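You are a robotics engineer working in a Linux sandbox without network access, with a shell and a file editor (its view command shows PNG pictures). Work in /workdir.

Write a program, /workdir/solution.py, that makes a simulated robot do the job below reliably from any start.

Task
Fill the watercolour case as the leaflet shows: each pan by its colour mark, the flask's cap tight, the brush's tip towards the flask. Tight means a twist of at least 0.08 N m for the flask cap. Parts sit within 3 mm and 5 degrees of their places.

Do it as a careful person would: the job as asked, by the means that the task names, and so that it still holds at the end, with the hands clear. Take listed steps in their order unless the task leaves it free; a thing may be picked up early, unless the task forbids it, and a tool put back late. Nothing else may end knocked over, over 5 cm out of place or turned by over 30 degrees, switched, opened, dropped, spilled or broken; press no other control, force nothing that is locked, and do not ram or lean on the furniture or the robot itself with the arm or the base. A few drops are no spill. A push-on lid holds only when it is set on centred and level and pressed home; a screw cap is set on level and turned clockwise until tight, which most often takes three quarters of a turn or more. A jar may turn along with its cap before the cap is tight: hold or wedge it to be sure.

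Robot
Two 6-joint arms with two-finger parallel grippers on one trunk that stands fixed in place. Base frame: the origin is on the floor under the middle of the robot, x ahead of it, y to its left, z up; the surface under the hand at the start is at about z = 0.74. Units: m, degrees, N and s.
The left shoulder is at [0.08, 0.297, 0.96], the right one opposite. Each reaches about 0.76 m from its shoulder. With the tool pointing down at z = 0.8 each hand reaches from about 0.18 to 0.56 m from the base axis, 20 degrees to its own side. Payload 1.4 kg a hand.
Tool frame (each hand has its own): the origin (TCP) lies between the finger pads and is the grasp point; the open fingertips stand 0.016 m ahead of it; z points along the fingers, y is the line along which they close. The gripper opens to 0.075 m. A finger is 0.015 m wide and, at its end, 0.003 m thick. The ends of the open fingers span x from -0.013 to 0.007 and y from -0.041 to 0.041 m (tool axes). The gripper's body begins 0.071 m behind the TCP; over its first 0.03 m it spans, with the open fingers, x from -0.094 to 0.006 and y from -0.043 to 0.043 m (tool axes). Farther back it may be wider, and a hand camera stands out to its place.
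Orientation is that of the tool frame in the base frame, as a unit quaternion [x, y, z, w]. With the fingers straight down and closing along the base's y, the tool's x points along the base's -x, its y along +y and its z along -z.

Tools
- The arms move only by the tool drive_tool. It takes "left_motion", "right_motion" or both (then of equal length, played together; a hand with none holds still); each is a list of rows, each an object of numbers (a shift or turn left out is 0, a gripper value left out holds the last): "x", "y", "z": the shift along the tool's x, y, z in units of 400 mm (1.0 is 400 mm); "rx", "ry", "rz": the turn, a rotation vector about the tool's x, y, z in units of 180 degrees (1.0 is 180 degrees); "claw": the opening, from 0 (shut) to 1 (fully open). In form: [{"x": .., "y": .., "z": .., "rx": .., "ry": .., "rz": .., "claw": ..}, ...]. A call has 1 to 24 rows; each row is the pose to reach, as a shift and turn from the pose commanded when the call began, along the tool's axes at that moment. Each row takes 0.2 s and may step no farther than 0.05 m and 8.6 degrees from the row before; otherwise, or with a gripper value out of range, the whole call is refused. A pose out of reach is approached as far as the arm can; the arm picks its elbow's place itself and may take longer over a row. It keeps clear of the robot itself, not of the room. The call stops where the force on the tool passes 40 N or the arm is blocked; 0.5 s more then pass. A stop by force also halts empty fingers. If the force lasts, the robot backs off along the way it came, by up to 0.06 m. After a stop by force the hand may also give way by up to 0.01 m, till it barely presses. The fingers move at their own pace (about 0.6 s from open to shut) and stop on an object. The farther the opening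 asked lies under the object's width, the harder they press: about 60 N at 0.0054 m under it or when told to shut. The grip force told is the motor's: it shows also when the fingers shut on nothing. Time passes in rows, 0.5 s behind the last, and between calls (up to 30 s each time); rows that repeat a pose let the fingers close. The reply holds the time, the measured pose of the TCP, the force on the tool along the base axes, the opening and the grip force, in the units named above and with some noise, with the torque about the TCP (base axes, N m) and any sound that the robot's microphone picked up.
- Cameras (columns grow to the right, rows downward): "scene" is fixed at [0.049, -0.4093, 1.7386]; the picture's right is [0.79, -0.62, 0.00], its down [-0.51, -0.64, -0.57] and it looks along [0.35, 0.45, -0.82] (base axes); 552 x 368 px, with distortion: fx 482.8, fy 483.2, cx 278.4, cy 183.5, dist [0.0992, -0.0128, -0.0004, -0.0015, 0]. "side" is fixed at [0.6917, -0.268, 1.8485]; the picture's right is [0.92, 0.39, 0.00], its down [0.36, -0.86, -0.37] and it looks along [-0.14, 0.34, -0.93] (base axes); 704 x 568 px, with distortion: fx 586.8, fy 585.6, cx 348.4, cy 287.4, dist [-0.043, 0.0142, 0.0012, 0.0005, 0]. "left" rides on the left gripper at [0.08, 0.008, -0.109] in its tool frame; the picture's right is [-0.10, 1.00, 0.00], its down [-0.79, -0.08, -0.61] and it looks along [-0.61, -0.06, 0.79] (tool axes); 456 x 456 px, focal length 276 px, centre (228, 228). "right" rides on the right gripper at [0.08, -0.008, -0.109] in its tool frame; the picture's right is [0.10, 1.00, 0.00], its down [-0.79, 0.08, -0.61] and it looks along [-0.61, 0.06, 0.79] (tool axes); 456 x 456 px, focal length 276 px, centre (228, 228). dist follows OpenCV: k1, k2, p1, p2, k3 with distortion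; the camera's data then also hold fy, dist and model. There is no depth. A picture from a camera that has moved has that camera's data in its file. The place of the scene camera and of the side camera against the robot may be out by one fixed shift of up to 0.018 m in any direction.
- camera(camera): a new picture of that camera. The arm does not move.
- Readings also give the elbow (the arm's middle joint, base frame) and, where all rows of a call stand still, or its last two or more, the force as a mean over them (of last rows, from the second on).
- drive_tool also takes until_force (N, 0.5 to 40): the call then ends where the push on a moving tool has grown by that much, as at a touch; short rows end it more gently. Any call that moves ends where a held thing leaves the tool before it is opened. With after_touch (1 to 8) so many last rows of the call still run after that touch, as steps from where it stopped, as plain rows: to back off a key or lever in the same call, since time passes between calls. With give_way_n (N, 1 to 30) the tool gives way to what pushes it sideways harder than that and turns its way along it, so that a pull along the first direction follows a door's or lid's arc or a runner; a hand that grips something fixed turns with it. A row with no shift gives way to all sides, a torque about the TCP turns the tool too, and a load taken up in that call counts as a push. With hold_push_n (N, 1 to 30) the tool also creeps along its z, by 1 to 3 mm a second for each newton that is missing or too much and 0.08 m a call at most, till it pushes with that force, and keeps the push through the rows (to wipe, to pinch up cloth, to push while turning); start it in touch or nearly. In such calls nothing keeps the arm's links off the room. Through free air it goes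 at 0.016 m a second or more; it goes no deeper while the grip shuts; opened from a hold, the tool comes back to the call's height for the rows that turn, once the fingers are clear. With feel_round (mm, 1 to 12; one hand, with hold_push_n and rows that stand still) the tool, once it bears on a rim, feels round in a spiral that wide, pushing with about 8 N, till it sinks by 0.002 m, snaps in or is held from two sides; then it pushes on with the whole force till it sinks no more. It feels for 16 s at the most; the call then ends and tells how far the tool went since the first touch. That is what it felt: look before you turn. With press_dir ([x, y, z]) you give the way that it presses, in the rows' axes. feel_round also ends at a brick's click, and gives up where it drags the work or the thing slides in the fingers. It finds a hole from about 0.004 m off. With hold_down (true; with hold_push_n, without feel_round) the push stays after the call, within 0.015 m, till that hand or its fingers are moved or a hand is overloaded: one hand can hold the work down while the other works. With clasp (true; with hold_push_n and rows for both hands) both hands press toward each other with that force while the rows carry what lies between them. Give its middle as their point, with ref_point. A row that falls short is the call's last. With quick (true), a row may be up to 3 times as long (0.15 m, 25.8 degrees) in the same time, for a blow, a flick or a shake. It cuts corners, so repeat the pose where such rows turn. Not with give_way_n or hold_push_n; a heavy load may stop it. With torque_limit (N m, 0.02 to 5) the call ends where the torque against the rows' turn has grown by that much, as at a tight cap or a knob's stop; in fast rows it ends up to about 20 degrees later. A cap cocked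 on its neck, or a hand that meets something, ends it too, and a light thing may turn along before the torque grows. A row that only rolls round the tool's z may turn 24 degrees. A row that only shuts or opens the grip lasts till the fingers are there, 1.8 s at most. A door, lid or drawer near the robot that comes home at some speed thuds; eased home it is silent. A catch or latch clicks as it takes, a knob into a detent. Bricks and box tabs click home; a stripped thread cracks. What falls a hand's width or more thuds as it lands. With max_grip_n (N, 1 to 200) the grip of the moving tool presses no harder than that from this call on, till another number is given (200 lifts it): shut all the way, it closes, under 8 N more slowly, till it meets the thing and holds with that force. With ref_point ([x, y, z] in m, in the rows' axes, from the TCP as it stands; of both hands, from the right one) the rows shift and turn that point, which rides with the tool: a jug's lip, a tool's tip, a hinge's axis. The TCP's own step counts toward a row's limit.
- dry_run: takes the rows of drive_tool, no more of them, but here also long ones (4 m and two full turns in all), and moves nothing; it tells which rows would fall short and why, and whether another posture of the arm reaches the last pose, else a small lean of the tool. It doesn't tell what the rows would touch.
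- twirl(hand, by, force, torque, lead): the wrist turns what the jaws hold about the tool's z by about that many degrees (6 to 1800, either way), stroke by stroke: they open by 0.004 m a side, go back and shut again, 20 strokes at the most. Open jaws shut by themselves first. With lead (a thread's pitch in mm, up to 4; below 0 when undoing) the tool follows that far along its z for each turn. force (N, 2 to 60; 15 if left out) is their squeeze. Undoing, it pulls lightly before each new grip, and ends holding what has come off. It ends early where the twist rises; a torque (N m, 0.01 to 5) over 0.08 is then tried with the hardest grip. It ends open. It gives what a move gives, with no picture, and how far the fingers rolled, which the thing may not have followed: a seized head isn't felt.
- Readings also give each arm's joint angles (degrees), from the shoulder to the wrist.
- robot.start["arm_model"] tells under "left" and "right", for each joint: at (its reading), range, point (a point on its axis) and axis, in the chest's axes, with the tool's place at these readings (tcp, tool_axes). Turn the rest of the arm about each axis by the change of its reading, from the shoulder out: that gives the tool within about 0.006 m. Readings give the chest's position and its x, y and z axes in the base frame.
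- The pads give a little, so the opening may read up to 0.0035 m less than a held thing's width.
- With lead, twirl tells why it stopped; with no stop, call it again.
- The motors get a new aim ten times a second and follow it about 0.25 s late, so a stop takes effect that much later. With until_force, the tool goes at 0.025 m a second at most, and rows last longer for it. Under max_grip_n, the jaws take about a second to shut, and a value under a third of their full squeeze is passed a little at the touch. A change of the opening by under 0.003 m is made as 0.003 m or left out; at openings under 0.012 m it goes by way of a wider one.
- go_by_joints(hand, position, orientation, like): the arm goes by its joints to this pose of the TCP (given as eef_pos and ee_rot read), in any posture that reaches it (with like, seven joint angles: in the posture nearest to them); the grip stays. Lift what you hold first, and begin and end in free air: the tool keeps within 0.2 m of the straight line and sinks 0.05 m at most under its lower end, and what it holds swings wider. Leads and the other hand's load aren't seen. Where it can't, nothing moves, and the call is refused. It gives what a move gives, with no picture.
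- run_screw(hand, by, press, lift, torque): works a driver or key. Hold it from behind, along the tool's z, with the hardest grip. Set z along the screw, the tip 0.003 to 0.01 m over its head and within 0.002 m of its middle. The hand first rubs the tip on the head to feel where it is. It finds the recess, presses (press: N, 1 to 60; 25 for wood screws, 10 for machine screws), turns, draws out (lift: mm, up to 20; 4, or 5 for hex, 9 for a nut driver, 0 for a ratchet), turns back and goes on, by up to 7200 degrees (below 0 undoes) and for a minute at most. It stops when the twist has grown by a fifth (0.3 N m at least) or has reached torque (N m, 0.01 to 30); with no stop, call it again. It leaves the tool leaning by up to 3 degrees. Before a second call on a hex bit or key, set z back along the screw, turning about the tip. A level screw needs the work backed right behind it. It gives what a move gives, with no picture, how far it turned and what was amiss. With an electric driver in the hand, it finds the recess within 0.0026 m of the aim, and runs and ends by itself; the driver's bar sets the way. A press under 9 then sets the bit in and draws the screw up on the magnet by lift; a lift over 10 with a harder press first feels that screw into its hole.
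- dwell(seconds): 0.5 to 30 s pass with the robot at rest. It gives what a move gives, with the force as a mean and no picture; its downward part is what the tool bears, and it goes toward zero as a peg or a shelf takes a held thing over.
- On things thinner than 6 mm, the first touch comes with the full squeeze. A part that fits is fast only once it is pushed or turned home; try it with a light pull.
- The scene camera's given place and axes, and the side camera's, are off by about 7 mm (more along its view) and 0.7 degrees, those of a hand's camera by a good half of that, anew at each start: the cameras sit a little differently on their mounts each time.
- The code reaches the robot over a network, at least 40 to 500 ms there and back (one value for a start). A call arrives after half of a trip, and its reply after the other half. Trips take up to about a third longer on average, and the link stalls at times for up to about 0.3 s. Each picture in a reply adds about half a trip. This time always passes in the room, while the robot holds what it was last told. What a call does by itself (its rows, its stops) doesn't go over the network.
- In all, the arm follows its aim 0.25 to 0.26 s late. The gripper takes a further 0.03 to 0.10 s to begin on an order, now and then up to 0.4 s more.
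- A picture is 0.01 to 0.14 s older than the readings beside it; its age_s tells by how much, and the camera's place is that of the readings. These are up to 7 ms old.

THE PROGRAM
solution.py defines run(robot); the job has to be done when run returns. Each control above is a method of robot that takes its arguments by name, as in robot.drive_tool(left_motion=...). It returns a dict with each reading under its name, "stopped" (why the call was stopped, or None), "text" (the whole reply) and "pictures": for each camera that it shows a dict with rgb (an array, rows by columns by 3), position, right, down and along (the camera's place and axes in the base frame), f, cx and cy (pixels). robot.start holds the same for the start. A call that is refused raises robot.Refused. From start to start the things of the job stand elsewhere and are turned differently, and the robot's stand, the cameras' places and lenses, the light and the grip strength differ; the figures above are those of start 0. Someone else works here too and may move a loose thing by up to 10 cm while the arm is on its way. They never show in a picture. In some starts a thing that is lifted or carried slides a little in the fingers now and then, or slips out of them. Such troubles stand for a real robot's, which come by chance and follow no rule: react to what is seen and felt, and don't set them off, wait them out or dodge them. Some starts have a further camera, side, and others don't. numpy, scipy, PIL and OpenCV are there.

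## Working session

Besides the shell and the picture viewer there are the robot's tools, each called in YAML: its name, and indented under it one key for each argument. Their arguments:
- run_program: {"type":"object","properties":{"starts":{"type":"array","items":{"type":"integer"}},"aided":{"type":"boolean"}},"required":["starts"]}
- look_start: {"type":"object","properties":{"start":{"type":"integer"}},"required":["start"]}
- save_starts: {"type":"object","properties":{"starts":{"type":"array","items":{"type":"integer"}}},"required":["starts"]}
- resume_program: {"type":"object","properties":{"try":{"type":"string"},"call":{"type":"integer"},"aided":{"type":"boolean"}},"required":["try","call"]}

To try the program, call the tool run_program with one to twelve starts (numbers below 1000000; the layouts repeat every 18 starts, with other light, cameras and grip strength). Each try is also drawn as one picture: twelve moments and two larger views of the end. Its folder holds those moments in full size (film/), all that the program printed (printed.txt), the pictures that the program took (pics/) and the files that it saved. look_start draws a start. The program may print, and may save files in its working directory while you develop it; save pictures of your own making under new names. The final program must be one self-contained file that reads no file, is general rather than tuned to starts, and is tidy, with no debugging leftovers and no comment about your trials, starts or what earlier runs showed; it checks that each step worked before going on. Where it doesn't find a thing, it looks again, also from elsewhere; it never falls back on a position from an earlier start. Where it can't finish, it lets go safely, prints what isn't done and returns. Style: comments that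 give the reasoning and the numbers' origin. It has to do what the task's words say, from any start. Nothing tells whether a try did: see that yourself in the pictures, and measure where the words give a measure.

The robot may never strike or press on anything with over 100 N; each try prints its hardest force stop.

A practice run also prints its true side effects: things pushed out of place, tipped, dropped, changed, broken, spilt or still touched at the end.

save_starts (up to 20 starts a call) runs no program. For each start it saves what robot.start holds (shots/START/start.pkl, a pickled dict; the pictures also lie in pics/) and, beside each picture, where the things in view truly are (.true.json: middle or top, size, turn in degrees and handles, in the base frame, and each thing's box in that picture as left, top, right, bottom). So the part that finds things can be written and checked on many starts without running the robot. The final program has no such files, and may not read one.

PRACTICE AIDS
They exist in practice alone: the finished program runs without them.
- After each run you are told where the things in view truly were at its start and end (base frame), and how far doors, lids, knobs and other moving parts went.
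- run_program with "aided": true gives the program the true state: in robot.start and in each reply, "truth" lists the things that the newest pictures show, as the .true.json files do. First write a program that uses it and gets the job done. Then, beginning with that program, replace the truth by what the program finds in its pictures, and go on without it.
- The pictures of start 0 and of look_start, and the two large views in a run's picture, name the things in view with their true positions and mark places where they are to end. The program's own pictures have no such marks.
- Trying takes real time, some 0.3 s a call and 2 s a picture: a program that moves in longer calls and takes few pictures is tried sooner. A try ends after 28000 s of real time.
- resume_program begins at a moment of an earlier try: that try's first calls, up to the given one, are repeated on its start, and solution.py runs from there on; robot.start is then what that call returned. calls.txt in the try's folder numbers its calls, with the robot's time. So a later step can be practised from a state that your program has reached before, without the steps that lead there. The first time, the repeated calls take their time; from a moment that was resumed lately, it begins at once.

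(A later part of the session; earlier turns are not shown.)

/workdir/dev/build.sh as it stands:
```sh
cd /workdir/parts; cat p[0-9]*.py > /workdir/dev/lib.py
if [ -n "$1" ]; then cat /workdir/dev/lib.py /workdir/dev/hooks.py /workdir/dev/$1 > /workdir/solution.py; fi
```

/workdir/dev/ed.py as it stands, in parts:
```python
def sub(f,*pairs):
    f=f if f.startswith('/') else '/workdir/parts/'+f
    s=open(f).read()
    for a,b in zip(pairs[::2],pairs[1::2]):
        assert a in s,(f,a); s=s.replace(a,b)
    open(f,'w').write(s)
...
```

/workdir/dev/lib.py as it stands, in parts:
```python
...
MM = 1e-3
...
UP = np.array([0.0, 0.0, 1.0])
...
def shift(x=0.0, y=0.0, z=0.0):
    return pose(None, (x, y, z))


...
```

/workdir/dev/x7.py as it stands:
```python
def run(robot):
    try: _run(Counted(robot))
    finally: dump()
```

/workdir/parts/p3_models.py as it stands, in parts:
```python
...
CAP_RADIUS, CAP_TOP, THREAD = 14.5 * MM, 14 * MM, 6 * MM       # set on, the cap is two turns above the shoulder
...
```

```bash
cd /workdir; cat parts/p6_plan.py
```

```text
# ---------------------------------------------------------------- choosing grasps, free spots and ways

FINGERTIP, TIP_HALF = 16 * MM, 6 * MM        # the tips' flat ends lie this far ahead of the TCP


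def grasp_pose(tips, heading, lean):
    """The tool with the middle of its pads over the point tips, and its lowest corner at that point's height."""
    T = tool_pose((0, 0, 0), heading, lean)
    T[:2, 3] = tips[:2] - 11 * MM * T[:2, 2]
    T[2, 3] = tips[2] + FINGERTIP * np.cos(lean) + TIP_HALF * abs(np.sin(lean))
    return T


class Grasps:
    """Ways to hold a kind of thing, as tool poses in its frame. The fingers always close square on its
    sides, but they may lean in their own plane, which adds reach at the cost of a flatter view."""

    def __init__(self, options, leans=range(-10, 41, 5)):
        rows = [(grasp_pose(np.array(tips) * MM, heading * DEG, lean * DEG), roll * DEG, width * MM, lean,
                 cost + (lean / 22) ** 2 + (roll / 40) ** 2) for tips, heading, width, cost, roll in options for lean in leans]
        self.upright, rolls, self.width, self.lean, self.cost = map(np.array, zip(*rows))
        self.taken = np.array([turn('x', roll) for roll in rolls]) @ self.upright     # a round handle can be taken from aside


def square_options(height, half, long_cost=0.0):
    return [((0, 0, height), heading, 2 * half[heading % 180 == 0] / MM, long_cost * (heading % 180 == 0), 0)
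            for heading in (0, 90, 180, 270)]


WALL_MIDDLE, WALL = np.add(CASE_HALF, CASE_INNER) / 2 / MM, (CASE_HALF[0] - CASE_INNER[0]) / MM
GRASPS = {
    # A pan's foot goes 6 mm into its pocket, the flask's 11.5 mm into its socket.
    PAN: Grasps(square_options(6.5, PAN_HALF, 0.3)),
    FLASK: Grasps(square_options(18, FLASK_HALF)),
    INSERT: Grasps(square_options(PLATE / MM + 2.5, TAB_HALF, 1.0)),
    CAP: Grasps([((0, 0, 3.5), heading, 2 * CAP_RADIUS / MM, 0, 0) for heading in range(0, 360, 30)]),
    # Between the notches of the rest and of the cradles, or by the ferrule where that is nearer.
    BRUSH: Grasps([((x, 0, -depth), heading, 10, (x > 20) + (depth < 6), roll) for x in (-14, -4, 6, 47) for depth in (7, 4.5)
                   for heading in (0, 180) for roll in range(-60, 61, 10)], range(-10, 41, 10)),
    # The case is dragged by a wall, best near the wall's middle.
    CASE: Grasps([((*xy, FLOOR / MM + 1.5), heading + back, WALL, (norm(xy) / 110) ** 2, 0) for s in (1, -1) for back in (0, 180)
                  for heading, spots in ((0, [(x, s * WALL_MIDDLE[1]) for x in range(-100, 101, 25)]),
                                         (90, [(s * WALL_MIDDLE[0], y) for y in range(-60, 61, 30)])) for xy in spots]),
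}


@functools.cache
def gripper_points(gap):
    """Points on the fingers, the gripper's body and the camera, and the extra room that each should have."""
    fingers = []
    for z in (16, 12, 8, 4, 0, -5, -10, -16, -24, -34, -46, -60):
        far, thick = np.interp(-z, (-16, 15, 71), (-6, -36, -88)), np.interp(-z, (-16, 1, 19, 43, 71), (3, 5.7, 10.6, 20, 32))
        for share in np.linspace(0, 1, 7):
            fingers += [(6 + share * (far - 6), s * (gap / MM / 2 + out), z) for s in (1, -1) for out in (0, thick + share * (3 - thick))]
    body = list(itertools.product(np.linspace(-94, 6, 6), np.linspace(-43, 43, 5), (-71, -101)))
    camera = list(itertools.product((52, 80, 108), (-30, 0, 30), (-88, -110, -135)))
    return np.array(fingers + body + camera) * MM, np.r_[np.zeros(len(fingers)), np.full(len(body + camera), 6 * MM)]


def strain(hand, T, least=2.5 * DEG):
    """A cost for tool poses that grows near the joints' limits and is endless beyond them or across the
    middle. The elbow's last 50 degrees give only 5 cm of reach, so they count for less."""
    q = hand.calibration.readings(T)
    margin = np.minimum((q - JOINT_LOW) * (1, 1, 0.55, 1, 1, 1), JOINT_HIGH - q).min(-1)
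    allowed = (margin > least) & (hand.outward * T[..., 1, 3] > -0.19) & hand.calibration.known
    return np.where(allowed, (np.maximum(0, 28 * DEG - margin) / (14 * DEG)) ** 2, np.inf)


def room(poses, half, points):
    """For each level pose of a rectangle, its distance from the nearest of the points."""
    local = np.einsum('pji,pnj->pni', poses[:, :2, :2], points[None, :, :2] - poses[:, None, :2, 3])
    return norm(np.maximum(abs(local) - half, 0)).min(1)


def slide(start, end, late=0.0):
    """Level poses from start to end; the turn begins only after the share late of the way."""
    way, angle = end[:3, 3] - start[:3, 3], wrap(yaw_of(end) - yaw_of(start))
    shares = np.linspace(0, 1, 3 + int((norm(way) + 0.15 * abs(angle)) / 0.012))
    return np.array([flat(*start[:3, 3] + way * min(1, share / (1 - late / 2)),
                          yaw_of(start) + angle * max(0, (share - late) / (1 - late))) for share in shares])


class Hold:
    """A way to take a thing: the tool's pose in its frame as it is taken and as it is to be put down at goal."""

    def __init__(self, name, hand, grasps, k, goal, cost):
        self.name, self.kind, self.hand, self.goal, self.cost = name, KINDS[name], hand, goal, cost
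        self.taken, self.grasp, self.width = grasps.taken[k], grasps.upright[k], grasps.width[k]
        self.opening = self.width + 7 * MM          # 3.5 mm a side frees the thing and spares its neighbours

    @property
    def pose(self):
        """Where the held thing is."""
        return self.hand.pose @ inv(self.grasp)


class Planner(Scene):
    """What can be reached, and what is in the way."""

    SMALL = (PAN, FLASK, CAP)          # these can be set aside
    STEEPEST = {INSERT: 25, PAN: 25, FLASK: 25, CAP: 0, BRUSH: 35}      # lean for putting in; the wrist twirls about z

    def distances(self, points, but):
        """How far each point is from the things, leaving out the one named. Level ground does no harm
        to fingertips that touch it, so it counts as 3 mm lower."""
        least = points[:, 2] - TABLE + 3 * MM
        for name, at in self.at.items():
            if name != but and norm(at[:2, 3] - points[0, :2]) < 0.3:
                local = apply(inv(at), points)
                if name in ('case', 'insert'):
                    over = (abs(local[:, :2]) < KINDS[name].half).all(1)
                    least = np.minimum(least, np.where(over, local[:, 2] - (FLOOR if name == 'case' else PLATE) + 3 * MM, np.inf))
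                for centre, half in KINDS[name].solids:
                    least = np.minimum(least, norm(np.maximum(abs(local - centre) - half, 0)))
        return least

    def clearance(self, T, gap, but):
        points, extra = gripper_points(round(gap, 3))
        return (self.distances(apply(T, points), but) - extra).min()

    def variants(self, name):
        """The thing's place in the case, in each of the turns at which it fits."""
        count = {PAN: 2, FLASK: 4, CAP: 12}.get(KINDS[name], 1)
        return np.array([self.places[name] @ turn('z', 2 * np.pi * k / count) for k in range(count)])

    def costs(self, hand, name, goals, final):
        """For each grasp the cost of taking the thing, and for each goal and grasp that of putting it there."""
        grasps = GRASPS[KINDS[name]]
        usable = abs(grasps.lean) <= (self.STEEPEST[KINDS[name]] if final else 90)
        above = shift(z=0.02) @ goals[..., None, :, :] @ grasps.upright
        putting = (2 * strain(hand, above, 10 * DEG) if final else strain(hand, above)) + grasps.cost
        if final and name == 'cap':
            # The TCP lies behind the wrist's axis, so a twirl needs most reach as it passes zero roll.
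            at = above.reshape(-1, *above.shape[-3:])[:, 0, :3, 3]
            middles = np.array([tool_pose(p, hand.azimuth(p)) for p in at])
            putting = putting + 2 * strain(hand, middles, 12 * DEG).reshape(*goals.shape[:-2], 1)
        return strain(hand, self.at[name] @ grasps.taken), np.where(usable, putting, np.inf)

    def plan(self, name, goals, final, goal_costs=0.0):
        """The best Hold that takes the thing from where it is to one of the goals, or None."""
        grasps, best = GRASPS[KINDS[name]], None
        total = np.array([sum(self.costs(hand, name, goals, final)) + np.reshape(goal_costs, (-1, 1)) for hand in self.hands])
        for flat_index in np.argsort(total, None)[:600]:
            h, g, k = np.unravel_index(flat_index, total.shape)
            if total[h, g, k] >= (best.cost if best else np.inf):
                break
            hold = Hold(name, self.hands[h], grasps, k, goals[g], total[h, g, k])
            gap = min(self.clearance(self.at[name] @ hold.taken, hold.opening, name),
                      self.clearance(hold.goal @ hold.grasp, hold.opening, name))
            hold.cost += max(0, 5 * MM - gap) / (2 * MM)
            if gap > 1 * MM and (best is None or hold.cost < best.cost):
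                best = hold
        return best

    def footprints(self, but=()):
        return {name: apply(T, KINDS[name].footprint) for name, T in self.at.items() if name not in (*but, *self.placed)}

    def blockers(self, name, poses, margin):
        """The things nearer than margin to this one in any of these poses, and nearer than they are now."""
        half, now = KINDS[name].half, self.at[name][None]
        return [other for other, points in self.footprints([name]).items()
                if room(poses, half, points).min() < (margin if KINDS[other] in self.SMALL
                                                      else min(margin / 2, 0.7 * room(now, half, points)[0]))]

    def toll(self, blockers):
        """Setting a small thing aside takes a while; the others stay where they are."""
        return sum(1.0 if KINDS[name] in self.SMALL else 50.0 for name in blockers)

    def free_spots(self, name, keep_off):
        """Poses on the table within easy reach, with room for the fingers all round, and the cost of each."""
        kind, now = KINDS[name], self.at[name]
        z = TABLE + BRUSH_HALF[1] * (kind is BRUSH)
        turns = (0,) if kind is CAP else np.arange(0, 360 if kind.telling else 180, 30) * DEG
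        spots = np.array([flat(x, y, z, yaw) for x in np.arange(0.29, 0.54, 0.04) for y in np.arange(-0.52, 0.53, 0.04) for yaw in turns])
        fixed = [points for other, points in self.footprints([name]).items() if kind is not INSERT or KINDS[other] not in self.SMALL]
        space = room(spots, kind.half, np.concatenate(fixed + keep_off))
        near_edge = (spots[:, 0, 3] - abs(spots[:, 0, :2]) @ kind.half) < 0.24        # the table may begin there
        cost = 3 * norm(spots[:, :2, 3] - now[:2, 3]) + 40 * np.maximum(0, 0.04 - space) + np.where(near_edge, np.inf, 0)
        if kind is INSERT:
            cost += sum(room(spots, kind.half, points) < 0.02 for other, points in self.footprints().items() if KINDS[other] in self.SMALL)
        use = (space > 0.018) & np.isfinite(cost)
        return spots[use], cost[use]

    def ease(self, name, spots):
        """For each spot, the cost of going on from there into the case."""
        grasps, goals = GRASPS[KINDS[name]], self.at['case'] @ self.variants(name)
        return np.min([(strain(hand, spots[:, None] @ grasps.taken) + self.costs(hand, name, goals, True)[1].min(0)).min(1)
                       for hand in self.hands], 0)

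    def work_cost(self, cases):
        """For each pose of the case, how hard the steps that remain would be."""
        total = np.zeros(len(cases))
        for name in self.places.keys() & self.at.keys() - self.placed:
            goals = cases[:, None] @ self.variants(name)[:1 if name == 'cap' else None]
            costs = [self.costs(hand, name, goals, True) for hand in self.hands]
            direct = np.min([(taking + putting).min((1, 2)) for taking, putting in costs], 0)
            afresh = np.min([putting.min((1, 2)) for _, putting in costs], 0)
            weight = 0.4 if name in PAINTS else 1.0
            total += weight * np.minimum(np.minimum(direct, afresh + (8 if name == 'brush' else 3)), 40)
        return total

    def case_route(self):
        """The way to a place where both arms work on the case with their fingers about upright, and what
        stands in that way; None if it is well enough where it is."""
        now = self.at['case']
        ends = np.array([flat(x, y, TABLE, yaw_of(now) + angle * DEG) for x in (0.36, 0.39, 0.42) for y in (-0.08, -0.05, -0.02, 0.01, 0.04)
                         for angle in range(-100, 101, 10)])
        ends = ends[ends[:, 0, 3] - abs(ends[:, 0, :2]) @ CASE_HALF > 0.225]       # a corner may overhang a little
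        cost = self.work_cost(ends) + np.array([abs(wrap(yaw_of(end) - yaw_of(now))) for end in ends])
        farthest = max(0.70, now[0, 3] + abs(now[0, :2]) @ CASE_HALF + 2 * MM)      # the leaflet stands behind
        best = (self.work_cost(now[None])[0] - 1.5, None, [])
        for k in np.argsort(cost):
            for late in (0.0, 0.5) if cost[k] < best[0] else ():
                way = slide(now, ends[k], late)
                blockers = self.blockers('case', way, 0.02)
                total = cost[k] + self.toll(blockers) + 0.1 * late
                if total < best[0] and (way[:, 0, 3] + abs(way[:, 0, :2]) @ CASE_HALF).max() < farthest:
                    best = (total, way, blockers)
        return best[1:]

    def case_handle(self, way):
        """The Hold on a wall with which the case gets farthest along the way, and how far that is."""
        grasps, options = GRASPS[CASE], []
        for hand in self.hands:
            strains = strain(hand, way[:, None] @ grasps.taken)
            counts = np.cumprod(np.isfinite(strains), 0).sum(0)
            options += [(grasps.cost[k] + 0.5 * strains[:count, k].mean() + 0.5 * strains[0, k] - 8 * count / len(way), hand, k, count)
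                        for k, count in enumerate(counts) if count > 1]
        for cost, hand, k, count in sorted(options, key=lambda option: option[0]):
            hold = Hold('case', hand, grasps, k, way[count - 1], cost)
            hold.opening = 0.022
            if self.clearance(way[0] @ hold.taken, hold.opening + 4 * MM, 'case') > 3 * MM and self.wall_free(hold):
                return hold, way[:count]
        return None, None

    @staticmethod
    def wall_free(hold):
        """Whether the fingers miss the socket, the cradles and the other walls."""
        points = apply(hold.taken, gripper_points(round(hold.opening, 3))[0])
        return all(norm(np.maximum(abs(points - centre) - half, 0)).min() > 3 * MM for centre, half in CASE.solids)
```

```bash
cd /workdir; cat parts/p7_job.py
```

```text
# ---------------------------------------------------------------- handling

class Handler(Planner):
    """Taking, carrying and setting down loose things, and dragging the big ones."""

    HOVER = 0.045          # from this far above a grasp the thing shows whole, ahead of the fingertips

    def settle(self, hand, T, tolerance=1.5 * MM, tries=3):
        """Friction leaves the tool a little off; what is missing is added to the command."""
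        for _ in range(tries):
            miss = T[:3, 3] - hand.pose[:3, 3]
            if norm(miss) < tolerance or norm(miss) > 0.012:
                break
            hand.drive([shift(*0.8 * miss) @ hand.command] * 2)
        return norm(T[:3, 3] - hand.pose[:3, 3])

    def close_on(self, hold):
        """From above the thing, go down and shut the fingers. True if they hold its width."""
        hand, T = hold.hand, self.at[hold.name] @ hold.taken
        if hand.move(hand.lifted(T, 0.022), T, speed=0.05):
            self.settle(hand, T)
            hand.fingers(0)
            if self.holds(hold):
                # The pads square the thing up and centre it; in their own plane it stays as it stood.
                off = to_vec(inv(T) @ hand.pose) * (1, 0, 1, 0, 1, 0)
                hold.grasp = hold.grasp @ from_vec(off)
                return True
        self.let_go(hold)
        return False

    @staticmethod
    def holds(hold):
        """The pads give, so that the opening reads up to 3.5 mm under the width."""
        return -4 * MM < hold.hand.gap - hold.width < 2.5 * MM

    def opening(self, hold, T):
        """As wide as the neighbours of the thing allow with the tool at T."""
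        wide = [gap for gap in hold.width + np.array([22, 16, 11]) * MM if self.clearance(T, gap, hold.name) > 3 * MM]
        return hold.opening if hold.kind is CASE else (*wide, hold.opening)[0]

    def let_go(self, hold):
        hold.hand.fingers(self.opening(hold, hold.hand.pose))
        hold.hand.rise(self.HOVER, 0.05)

    def pick(self, name, choose):
        """Take the thing in the way that choose() gives, after a last look at it; None if there is no way."""
        for _ in range(6):
            hold = choose() if name in self.at else None
            if hold is None:
                return None
            hand, before = hold.hand, self.at[name]
            self.use(hand)
            hand.travel(hand.lifted(before @ hold.taken, self.HOVER), gap=self.opening(hold, before @ hold.taken))
            picture = hand.look()
            if name in self.fallen:
                seen = self.see_askew(picture, name, 0.015, 15 * DEG)
            else:
                seen = self.see(picture, name, 0.02, 12 * DEG) or self.see(picture, name, 0.13, np.pi)
            if not seen:
                self.search(name)
                continue
            change = to_vec(inv(before) @ self.at[name])
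            if norm(change[:3]) > 0.02 or norm(change[3:]) > 12 * DEG or not self.close_on(hold):
                continue
            self.see_held(hold, hand.look(), np.array([2, 0.4, 1.2]) * MM)
            self.fallen.add(name)
            hand.rise(0.025, 0.05)
            if self.holds(hold):
                return hold
            self.put_back(hold)
        return None

    def see_held(self, hold, picture, doubt=np.array([0.7, 0.3, 4]) * MM):
        """Measure how the thing sits in the fingers. doubt is how far it may be off along the pads, across
        them and in height: one picture hardly tells its distance, and once taken it can only slide down."""
        across, mount = abs(hold.grasp[:3, 1]), hold.hand.calibration.mount
        sigma = np.r_[np.interp(across[:2], (0, 1), doubt[:2]), doubt[2], (0.5 + 1.5 * across) * DEG]
        seen = inv(hold.grasp @ mount)
        roll = inv(seen) @ facing(seen) if hold.kind is BRUSH else np.eye(4)
        best = Fit(seen)
        for swing, ahead, down in itertools.product((0, 10, -10, 22, -22), (0, 4, -4), (0, 4, 8, 12)):
            moved = hold.grasp @ shift(ahead * MM) @ turn('y', swing * DEG) @ inv(hold.grasp) @ shift(z=-down * MM)
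            T = seen @ moved @ roll
            fit = fit_edges(picture, hold.kind.edges, T, sigma, (5, 3, 1.5, 1.5), T if swing else seen @ roll)
            if fit.count * fit.share > 1.15 * best.count * best.share:
                best = fit
            if best.share > 0.85:
                break
        if best.share < 0.5 or best.count < 12:
            return False
        hold.grasp = inv(mount @ best.T @ inv(roll))
        self.at[hold.name] = hold.pose
        return True

    def carry(self, hold, goal):
        """To the goal, just high enough to clear what lies under the way: should it slip, it won't fall far."""
        hand, T = hold.hand, goal @ hold.grasp
        way = np.array([level(step @ inv(hold.grasp)) for step in [hand.pose] + hand.route(T, 0)])
        tops = [at[2, 3] + max(centre[2] + half[2] for centre, half in KINDS[name].solids) for name, at in self.at.items()
                if name != hold.name and room(way, hold.kind.half, apply(at, KINDS[name].footprint)).min() < 0.03]
        hand.travel(T, max(tops + [TABLE + PAN_TOP]) + 0.016 + T[2, 3] - goal[2, 3])
        self.at[hold.name] = hold.pose
        return self.holds(hold)

    def set_down(self, hold, spot):
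        """Carry the thing to that spot on the table and press it down a little, so that it surely stands."""
        hand = hold.hand
        if self.carry(hold, shift(z=0.02) @ spot):
            self.see_held(hold, hand.look())
            T = spot @ hold.grasp
            hand.move(hand.lifted(T, 0.01), shift(z=-2 * MM) @ T, speed=0.04)
        if not self.holds(hold):
            return self.put_back(hold)
        self.at[hold.name] = flat(*hold.pose[:2, 3], spot[2, 3], yaw_of(hold.pose))
        self.fallen.discard(hold.name)
        self.let_go(hold)

    def put_back(self, hold):
        """Empty the hand: what it still holds goes to the nearest free spot, what it has lost is looked for."""
        self.at[hold.name] = hold.pose
        if self.holds(hold):
            spots, costs = self.free_spots(hold.name, [])
            spots = spots[:, None] @ np.array([np.eye(4), turn('z', np.pi)])
            costs = costs[:, None] + strain(hold.hand, spots @ hold.grasp)
            self.set_down(hold, spots[np.unravel_index(costs.argmin(), costs.shape)])
        else:
            hold.hand.rise(self.HOVER, 0.05)
            self.search(hold.name)

    def set_aside(self, name, keep_off=(), for_grasp=False):
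        """Move the thing to a free spot, one from which it goes well into the case if for_grasp."""
        def choose():
            spots, costs = self.free_spots(name, list(keep_off))
            costs = costs + np.minimum(self.ease(name, spots), np.inf if for_grasp else 4) * (1.0 if for_grasp else 0.3)
            best = np.argsort(costs)[:150]
            return self.plan(name, spots[best], False, costs[best]) if len(best) else None

        if KINDS[name] is INSERT and (hold := choose()):
            self.make_room(name, hold.goal[None])
        hold = self.pick(name, choose)
        if hold:
            self.set_down(hold, hold.goal)
        return bool(hold)

    def make_room(self, name, poses):
        """Set aside the small things that this one would meet in those poses."""
        swept = [apply(T, KINDS[name].footprint) for T in (*poses[:-1:4], poses[-1])]
        return all([self.set_aside(other, swept) for other in self.blockers(name, poses, 0.02) if KINDS[other] in self.SMALL])

    def bring_case(self):
        """Drag the empty or part-filled case to where both arms reach into it. True if it was moved."""
        moved = False
        for _ in range(8):
            way, blockers = self.case_route()
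            if way is None:
                break
            if blockers:
                self.make_room('case', way)
                if self.blockers('case', way, 0.012):
                    continue
            hold, way = self.case_handle(way)
            if hold is None:
                break
            hand = hold.hand
            if not self.view_case(hand) or norm(to_vec(inv(way[0]) @ self.at['case']) * (1, 1, 0, 0, 0, 0.15)) > 0.025:
                continue
            hand.travel(hand.lifted(self.at['case'] @ hold.taken, self.HOVER), gap=hold.opening)
            if self.see_base(hand.look(), shift(*hold.taken[:3, 3])) and self.close_on(hold):
                grip = inv(self.at['case']) @ hand.pose
                hand.follow([flat(*T[:2, 3], self.at['case'][2, 3], yaw_of(T)) @ grip for T in way[1:]])
                self.set_case(hand.pose @ inv(grip))
                self.case_moves, moved = self.case_moves + 1, True
                self.let_go(hold)
            self.view_case(hand)
        return moved

    def pull_insert(self):
        """Hook the shut fingers into a pocket and draw the insert along the table, towards the arm."""
        hand = self.nearer('insert')
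        for _ in range(3):
            now = self.at['insert']
            inward = np.arctan2(*(ARM_BASE[hand.side][:2] - now[:2, 3])[::-1])
            length = max(0.06, norm(ARM_BASE[hand.side][:2] - now[:2, 3]) - 0.5)
            ways = [(abs(angle) / 40, slide(now, shift(*apply(turn('z', inward + angle * DEG), (length / np.cos(angle * DEG), 0, 0))) @ now))
                    for angle in range(-40, 41, 10)]
            way = min(ways, key=lambda way: way[0] + self.toll(self.blockers('insert', way[1], 0.02)))[1]
            self.make_room('insert', way)
            pull = way[-1, :3, 3] - now[:3, 3]
            options = []
            for pocket, swing, lean in itertools.product(POCKETS, range(-90, 91, 30), range(0, 46, 5)):
                tips = apply(now, (*pocket, 2.5 * MM))
                T = shift(*tips) @ turn('z', hand.azimuth(tips)) @ turn('y', -lean * DEG) @ tool_pose((0, 0, 0), swing * DEG)
                T = shift(z=TIP_HALF * np.sin(lean * DEG)) @ T @ shift(z=-FINGERTIP)
                arm = tips - now[:3, 3]          # pulled ahead of its middle, the insert trails without turning
                cost = strain(hand, T) + strain(hand, shift(*pull) @ T) + (lean / 30) ** 2 + 4 * (1 - unit(arm) @ unit(pull))
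                options.append((cost, T))
            T = next((T for cost, T in sorted(options, key=lambda option: option[0])
                      if np.isfinite(cost) and self.clearance(T, 0.0, None) > 1.5 * MM), None)
            if T is None:
                return False
            self.use(hand)
            hand.travel(hand.lifted(T, self.HOVER), gap=0)
            if not (self.see(hand.look(), 'insert', 0.025, 12 * DEG)):
                if not self.search('insert'):
                    return False
                continue
            T = self.at['insert'] @ inv(now) @ T
            hand.move(hand.lifted(T, 0.02), T, speed=0.05)
            self.settle(hand, T)
            hand.move(shift(*pull) @ T, speed=0.05)
            hand.rise(self.HOVER, 0.05)
            self.at['insert'] = shift(*pull) @ self.at['insert']
            return self.search('insert')
        return False
```

```bash
cd /workdir; cat parts/p8_steps.py
```

```text
# ---------------------------------------------------------------- the job

class Job(Handler):
    # How far above its place each kind first meets the case: pins, pocket, socket, neck and cradles.
    ENTRY = {INSERT: 11.6 * MM, PAN: PLATE, FLASK: SOCKET_TOP - FLOOR, CAP: FLASK_TOP - SHOULDER, BRUSH: 6 * MM}

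    capped = False          # once set on, the cap holds to the flask and can only be turned
    tight = False

    def aim(self, hold, place, height):
        """Bring the held thing that far above its place, by pictures that show both."""
        hand = hold.hand
        for _ in range(4):
            picture = hand.look()
            if not (self.holds(hold) and self.see_held(hold, picture)):
                return False
            if not self.see_base(picture, place):
                hand.rise(0.06)
                self.at[hold.name] = hold.pose
                if not self.see_case(hand.look()):
                    return False
            T = shift(z=height) @ self.at['case'] @ place @ hold.grasp
            off = norm(to_vec(inv(T) @ hand.pose) * np.repeat((1, 0.1), 3))
            if off < 7 * MM:
                return True
            if hand.margin(T) < 0.5 * DEG:
                return False
            if off > 0.02:
                self.carry(hold, T @ inv(hold.grasp))
            else:
                hand.move(T, speed=0.05)
        return False

    def is_down(self, hold, goal):
        """A thing that has missed stays 6 mm up or more; the readings are good to 2 mm."""
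        return self.holds(hold) and hold.pose[2, 3] - goal[2, 3] < (4 * MM if hold.kind is PAN else 5 * MM)

    def lower(self, hold, goal, attempt):
        """Straight down. Where the insert comes to rest on the pins, it is rubbed over them in a widening
        spiral; friction in the joints swallows about half of its radius."""
        hand, T, entry = hold.hand, goal @ hold.grasp, self.ENTRY[hold.kind]
        hand.move(shift(z=entry + 3 * MM) @ T, speed=0.04)
        self.settle(hand, shift(z=entry + 3 * MM) @ T, 1 * MM)
        if hold.kind is INSERT:
            hand.move(shift(z=entry - 6 * MM) @ T, speed=0.02)
            for ring in range(4):
                if hold.pose[2, 3] - goal[2, 3] < entry - 4.5 * MM or not self.holds(hold):
                    break
                hand.follow([shift(radius * np.cos(angle), radius * np.sin(angle), entry - 7 * MM) @ T for radius, angle in
                             zip(np.linspace(1 + ring, 2 + ring, 12) * 1.2 * MM, np.arange(12) * 30 * DEG + attempt * 2)])
        hand.move(shift(z=-3 * MM) @ T, speed=0.03)
        return self.is_down(hold, goal)

    def tip_in(self, hold, goal, attempt):
        """A square foot has 0.5 mm of play, less than the arm can aim. So it is tilted till one corner is
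        3 mm lower than the next, that corner is dipped in well clear of the walls and slid against them.
        The arm yields about 1.5 mm to a newton, so the command goes well beyond the walls."""
        hand, kind, ways = hold.hand, hold.kind, []
        rim = shift(z=self.ENTRY[kind]) @ goal
        for sx, sy in itertools.product((1, -1), repeat=2):
            corner = shift(*kind.half * (sx, sy))
            tilt = np.array([0, 0, 0, *(1.5 * MM / kind.half[::-1] * (-sy, sx)), 0])

            def held(out, depth, share):
                return rim @ corner @ shift(out * sx, out * sy, -depth) @ from_vec(share * tilt) @ inv(corner)

            way = [held(-3.5 * MM, -6 * MM, 1), held(-3.5 * MM, 4 * MM, 1), held(5 * MM, 4.5 * MM, 1),
                   held(4 * MM, 4.5 * MM, 0), held(0, self.ENTRY[kind] + 2.5 * MM, 0)]
            tools = np.array(way) @ hold.grasp
            gap = min(self.clearance(T @ hold.grasp, hold.width, hold.name) for T in (held(-3.5 * MM, 2.5 * MM, 1), held(0, 3 * MM, 1)))
            if kind is PAN:
                gap = min(gap, self.distances(apply(way[0], kind.footprint), hold.name).min())
            ways.append((strain(hand, tools).max() + max(0, 4 * MM - gap) / MM, tools))
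        ways.sort(key=lambda way: way[0])
        ways = [tools for cost, tools in ways if cost <= ways[0][0] + 3]
        self.feel_along(hand, ways[attempt % len(ways)])
        return self.is_down(hold, goal)

    def feel_along(self, hand, tools):
        """From free air above the first of these poses, slowly through the others."""
        hand.move(shift(z=8 * MM) @ tools[0], tools[0], speed=0.04)
        self.settle(hand, tools[0])
        hand.move(*tools[1:], speed=0.02)

    def tip_on(self, hold, goal, attempt):
        """The cap has as little play. Tilted by 12 degrees, its low side hooks over the neck and is drawn
        against it; the flask is loose enough in its socket to centre itself."""
        hand, ways = hold.hand, []
        neck = shift(z=self.ENTRY[CAP]) @ goal
        for side in (1, -1):
            low = side * unit(hold.grasp[:3, 1] * (1, 1, 0))          # towards a finger, so that the pads bear the tilt
            aside = np.cross(UP, low)

            def held(out, sideways, depth, tilt):
                return neck @ from_vec(np.r_[(out * low + sideways * aside - depth * UP) * MM, tilt * DEG * aside])

            way = [held(3.5, 0, -7, 12), held(3.5, 0, 2, 12), held(-2, 0, 2.5, 12), held(-3, 3.5, 3, 10), held(-3, -3.5, 3, 8),
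                   held(-2, 0, 4, 0), held(0, 0, 7, 0)]
            tools = np.array(way) @ hold.grasp
            ways.append((strain(hand, tools).max(), tools))
        ways = [tools for cost, tools in sorted(ways, key=lambda way: way[0]) if np.isfinite(cost)] or [ways[0][1]]
        self.feel_along(hand, ways[attempt % len(ways)])
        self.capped = self.holds(hold) and self.flask_follows(hold, goal)
        return self.capped

    def flask_follows(self, hold, goal):
        """A light pull tells whether the cap is on: the flask then comes up with it, by less than its socket is deep."""
        hand, start = hold.hand, hold.pose[2, 3]
        pulled = flat(*goal[:2, 3], start + 7 * MM, yaw_of(hold.pose)) @ hold.grasp
        hand.move(pulled, speed=0.02)
        picture, rise = hand.look(), hold.pose[2, 3] - start
        self.at['cap'] = hold.pose
        self.see_base(picture, self.places['flask'])
        sigma = np.array([1.5 * MM, 1.5 * MM, 1 * MM, 2 * DEG, 2 * DEG, 1 * DEG])
        seen = [inv(picture.T) @ shift(z=z) @ self.at['flask'] for z in (0, rise)]
        stays, follows = (fit_edges(picture, FLASK.edges.above(SHOULDER / 2), T, sigma, (3, 2, 1.5)).count for T in seen)
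        print('   follows', picture.number, rise, stays, follows, start - goal[2, 3])
        if follows > stays:
            hand.move(shift(z=THREAD - 2 * MM) @ goal @ hold.grasp, speed=0.02)
        return follows > stays

    def tighten(self):
        """Screw the cap down in quarter turns; the square socket holds the flask. The twist is read less
        what the empty wrist's friction shows, and is taken to 0.2 N m, well over the 0.08 asked for."""
        tips = (self.at['case'] @ self.places['cap'])[:3, 3] + 5 * MM * UP
        strokes = [(hand, np.array([grasp_pose(tips, hand.azimuth(tips) + (first - angle) * DEG, 0) for angle in range(-5, span + 1, 5)]))
                   for hand in self.hands for span in (90, 45) for first in range(-60, 111, 10)]
        hand, stroke = min(strokes, key=lambda option: strain(*option, 6 * DEG).max() + 60 / len(option[1])
                           + 20 * norm(option[0].pose[:3, 3] - tips))
        wide, moment = 2 * CAP_RADIUS + 16 * MM, hand.side + '_moment'
        if norm(hand.pose[:3, 3] - stroke[0, :3, 3]) > 0.02:
            self.use(hand)
            hand.travel(hand.lifted(stroke[0], self.HOVER), gap=wide)
            self.see_base(hand.look(), self.places['cap'])
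            stroke = shift(*(self.at['case'] @ self.places['cap'])[:3, 3] + 5 * MM * UP - tips) @ stroke
        for _ in range(1080 // (5 * len(stroke) - 10)):          # three turns at the most
            hand.fingers(wide)
            hand.move(*self.round_to(hand, stroke[0]), stroke[1], speed=0.16)
            self.settle(hand, stroke[1])
            idle = hand.reply[moment][2]
            hand.drive([hand.command], 0, max_grip_n=35)       # the pads then slip at about 0.4 N m, which spares the thread
            if not -4 * MM < hand.gap - 2 * CAP_RADIUS < 2.5 * MM:
                break
            free = hand.follow(shift(z=-1.5 * MM) @ stroke[2:], torque_limit=0.15)
            print('   stroke', free, idle, hand.reply[moment][2], hand.gap, to_vec(inv(stroke[-1]) @ hand.pose) * MD)
            for _ in range(0 if free and hand.reply[moment][2] - idle < 0.13 else 8):
                hand.drive([hand.command @ turn('z', 2.5 * DEG)] * 2)
                print('   nudge', hand.reply[moment][2], hand.gap)
                self.tight = hand.reply[moment][2] - idle > 0.2
                if self.tight:
                    break
            if self.tight:
                hand.drive([hand.read] * 2)
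                break
        hand.drive([hand.command], wide, max_grip_n=200)
        hand.rise(self.HOVER, 0.05)
        return self.check(hand, 'cap') and self.tight

    @staticmethod
    def round_to(hand, T):
        """Upright poses that lead to T with the wrist rolling the way that its range allows."""
        start = hand.pose
        roll = hand.calibration.readings(T)[5] - hand.q[5]
        angle = roll + wrap(yaw_of(T @ FINGERS_DOWN) - yaw_of(start @ FINGERS_DOWN) - roll)
        return [pose((turn('z', (share - 1) * angle) @ T)[:3, :3], start[:3, 3] + share * (T[:3, 3] - start[:3, 3]))
                for share in (1 / 3, 2 / 3, 1)]

    def sits(self, picture, name):
        """Whether the picture shows the thing in its place. One that rests on a rim is so tilted or raised
        that a third of its edges miss."""
        kind, place = KINDS[name], self.places[name]
        if not self.see_base(picture, place):
            return False
        T = inv(picture.T) @ self.at['case'] @ place
        T = facing(T) if kind is BRUSH else T
        top = self.at['case'][2, 3] + place[2, 3] + kind.height
        view = picture.without([body for body in self.bodies(name) if body[:, 2].max() > top + 2 * MM])
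        edges = kind.edges.above(self.ENTRY[kind] + 2 * MM) if kind in (PAN, FLASK) else kind.edges
        sigma = np.array([(2 if kind is BRUSH else 0.7) * MM, 0.7 * MM, 0.5 * MM, 0.5 * DEG, 0.5 * DEG, 1 * DEG])
        fit = self.fit = fit_edges(view, edges, T, sigma, (4, 2, 1.5, 1.5))
        self.off = inv(T) @ fit.T
        return (fit.share > 0.82 and fit.whole > 0.4 and norm((inv(T) @ fit.T)[:3, 3]) < 2.3 * MM
                and looks_right(view, kind, fit) and is_named(name, fit))

    def check(self, hand, name, near=True):
        """Look whether the thing sits in its place: from where the hand is, if that is near, and from elsewhere."""
        self.placed.discard(name)
        self.at[name] = self.at['case'] @ self.places[name]
        views = [T for _, T in viewpoints(hand, self.at[name][:3, 3], self.at[name][2, 3] + np.array([0.08, 0.11]), row=150)]
        for T in ([None] * near + views[:25:12])[:3]:
            if T is not None:
                hand.travel(T, gap=Hand.FULL_GAP)
            if self.sits(hand.look(), name):
                self.placed.add(name)
                self.fallen.discard(name)
                self.set_case(self.at['case'])
                return True
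        self.fallen.add(name)
        return False

    def put_in(self, hold):
        """Seat the held thing and let go of it."""
        hand, name, place = hold.hand, hold.name, inv(self.at['case']) @ hold.goal
        height = self.ENTRY[hold.kind] + 18 * MM
        seat = {PAN: self.tip_in, FLASK: self.tip_in, CAP: self.tip_on}.get(hold.kind, self.lower)
        self.carry(hold, shift(z=height) @ hold.goal)
        for attempt in range(4):
            if not (self.holds(hold) and self.aim(hold, place, height)):
                break
            goal = self.at['case'] @ place
            if seat(hold, goal, attempt):
                if name == 'cap':
                    return self.tighten()
                self.let_go(hold)
                return self.check(hand, name)
            if self.holds(hold):
                hand.move(shift(z=height) @ goal @ hold.grasp, speed=0.05)
        self.put_back(hold)
        return False

    def way_in(self, name):
        return self.plan(name, self.at['case'] @ self.variants(name), True)

    def install(self, name):
        hold = self.pick(name, lambda: self.way_in(name))
        return bool(hold) and self.put_in(hold)

    def achieve(self, name):
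        """Get one thing into its place, whatever lies between."""
        for _ in range(6):
            if name == 'cap' and self.capped:
                if self.tighten():
                    return True
            elif name not in self.at and not self.search(name):
                return False
            elif self.way_in(name) is None:          # no one grasp serves for taking it and for putting it in
                if not (self.set_aside(name, for_grasp=True) or name == 'insert' and self.pull_insert() or self.bring_case()):
                    return False
                continue
            elif self.install(name):
                return True
            moves = self.case_moves
            if self.view_case(self.nearer('case')) and self.case_moves > moves:
                self.bring_case()
        return False

    def inspect(self):
        """A look at the whole; what is in doubt there is looked at closely. The cap hides the flask, but
        can't be in its place unless the flask is."""
        hand = self.nearer('case')
        self.use(hand)
        for _, T in viewpoints(hand, self.at['case'][:3, 3], TABLE + np.array([0.15, 0.19]))[:1]:
            hand.travel(T, gap=Hand.FULL_GAP)
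        picture = hand.look()
        self.see_case(picture)
        shown = [name for name in self.places if name in self.placed and not (name == 'flask' and self.capped)]
        for name in [name for name in shown if not self.sits(picture, name)]:
            hand = self.nearer(name)
            self.use(hand)
            self.check(hand, name, False)

    def missing(self):
        return [name for name in self.places if name not in self.placed or name == 'cap' and not self.tight]

    def work(self):
        self.survey()
        if 'case' not in self.at:
            return
        if self.bring_case():
            self.calibrate()
        for _ in range(3):
            for name in self.missing():
                base = 'insert' if name in PAINTS else 'flask' if name == 'cap' else None
                if base in (None, *self.placed):
                    self.achieve(name)
            self.inspect()
            if not self.missing():
                return


def run(robot):
    job = Job(robot)
    job.work()
    job.use(None)
    print('Not done: ' + ', '.join(job.missing()) if job.missing() else 'The case is filled.')
```

```bash
cd /workdir; cat dev/ed.py; python3 - <<'E'
import sys; sys.path.insert(0,'dev')
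from ed import *
sub('parts/p8_steps.py', """            if not -4 * MM < hand.gap - 2 * CAP_RADIUS < 2.5 * MM:
                break
""", """            if not -4 * MM < hand.gap - 2 * CAP_RADIUS < 2.5 * MM:
                stroke = shift(z=-1 * MM) @ stroke
                continue
""", "[:3, 3] + 5 * MM * UP\n", "[:3, 3] + 4 * MM * UP\n", "[:3, 3] + 5 * MM * UP - tips", "[:3, 3] + 4 * MM * UP - tips")
E
sh dev/build.sh x7.py
```

```text
def sub(f,*pairs):
    f=f if f.startswith('/') else '/workdir/parts/'+f
    s=open(f).read()
    for a,b in zip(pairs[::2],pairs[1::2]):
        assert a in s,(f,a); s=s.replace(a,b)
    open(f,'w').write(s)
def cut(f,a,b,new):
    f=f if f.startswith('/') else '/workdir/parts/'+f
    s=open(f).read(); i=s.index(a); j=s.index(b,i) if b else len(s)
    open(f,'w').write(s[:i]+new+s[j:])
Traceback (most recent call last):
  File "<stdin>", line 3, in <module>
  File "/workdir/dev/ed.py", line 3, in sub
    s=open(f).read()
      ~~~~^^^
FileNotFoundError: [Errno 2] No such file or directory: '/workdir/parts/parts/p8_steps.py'
```

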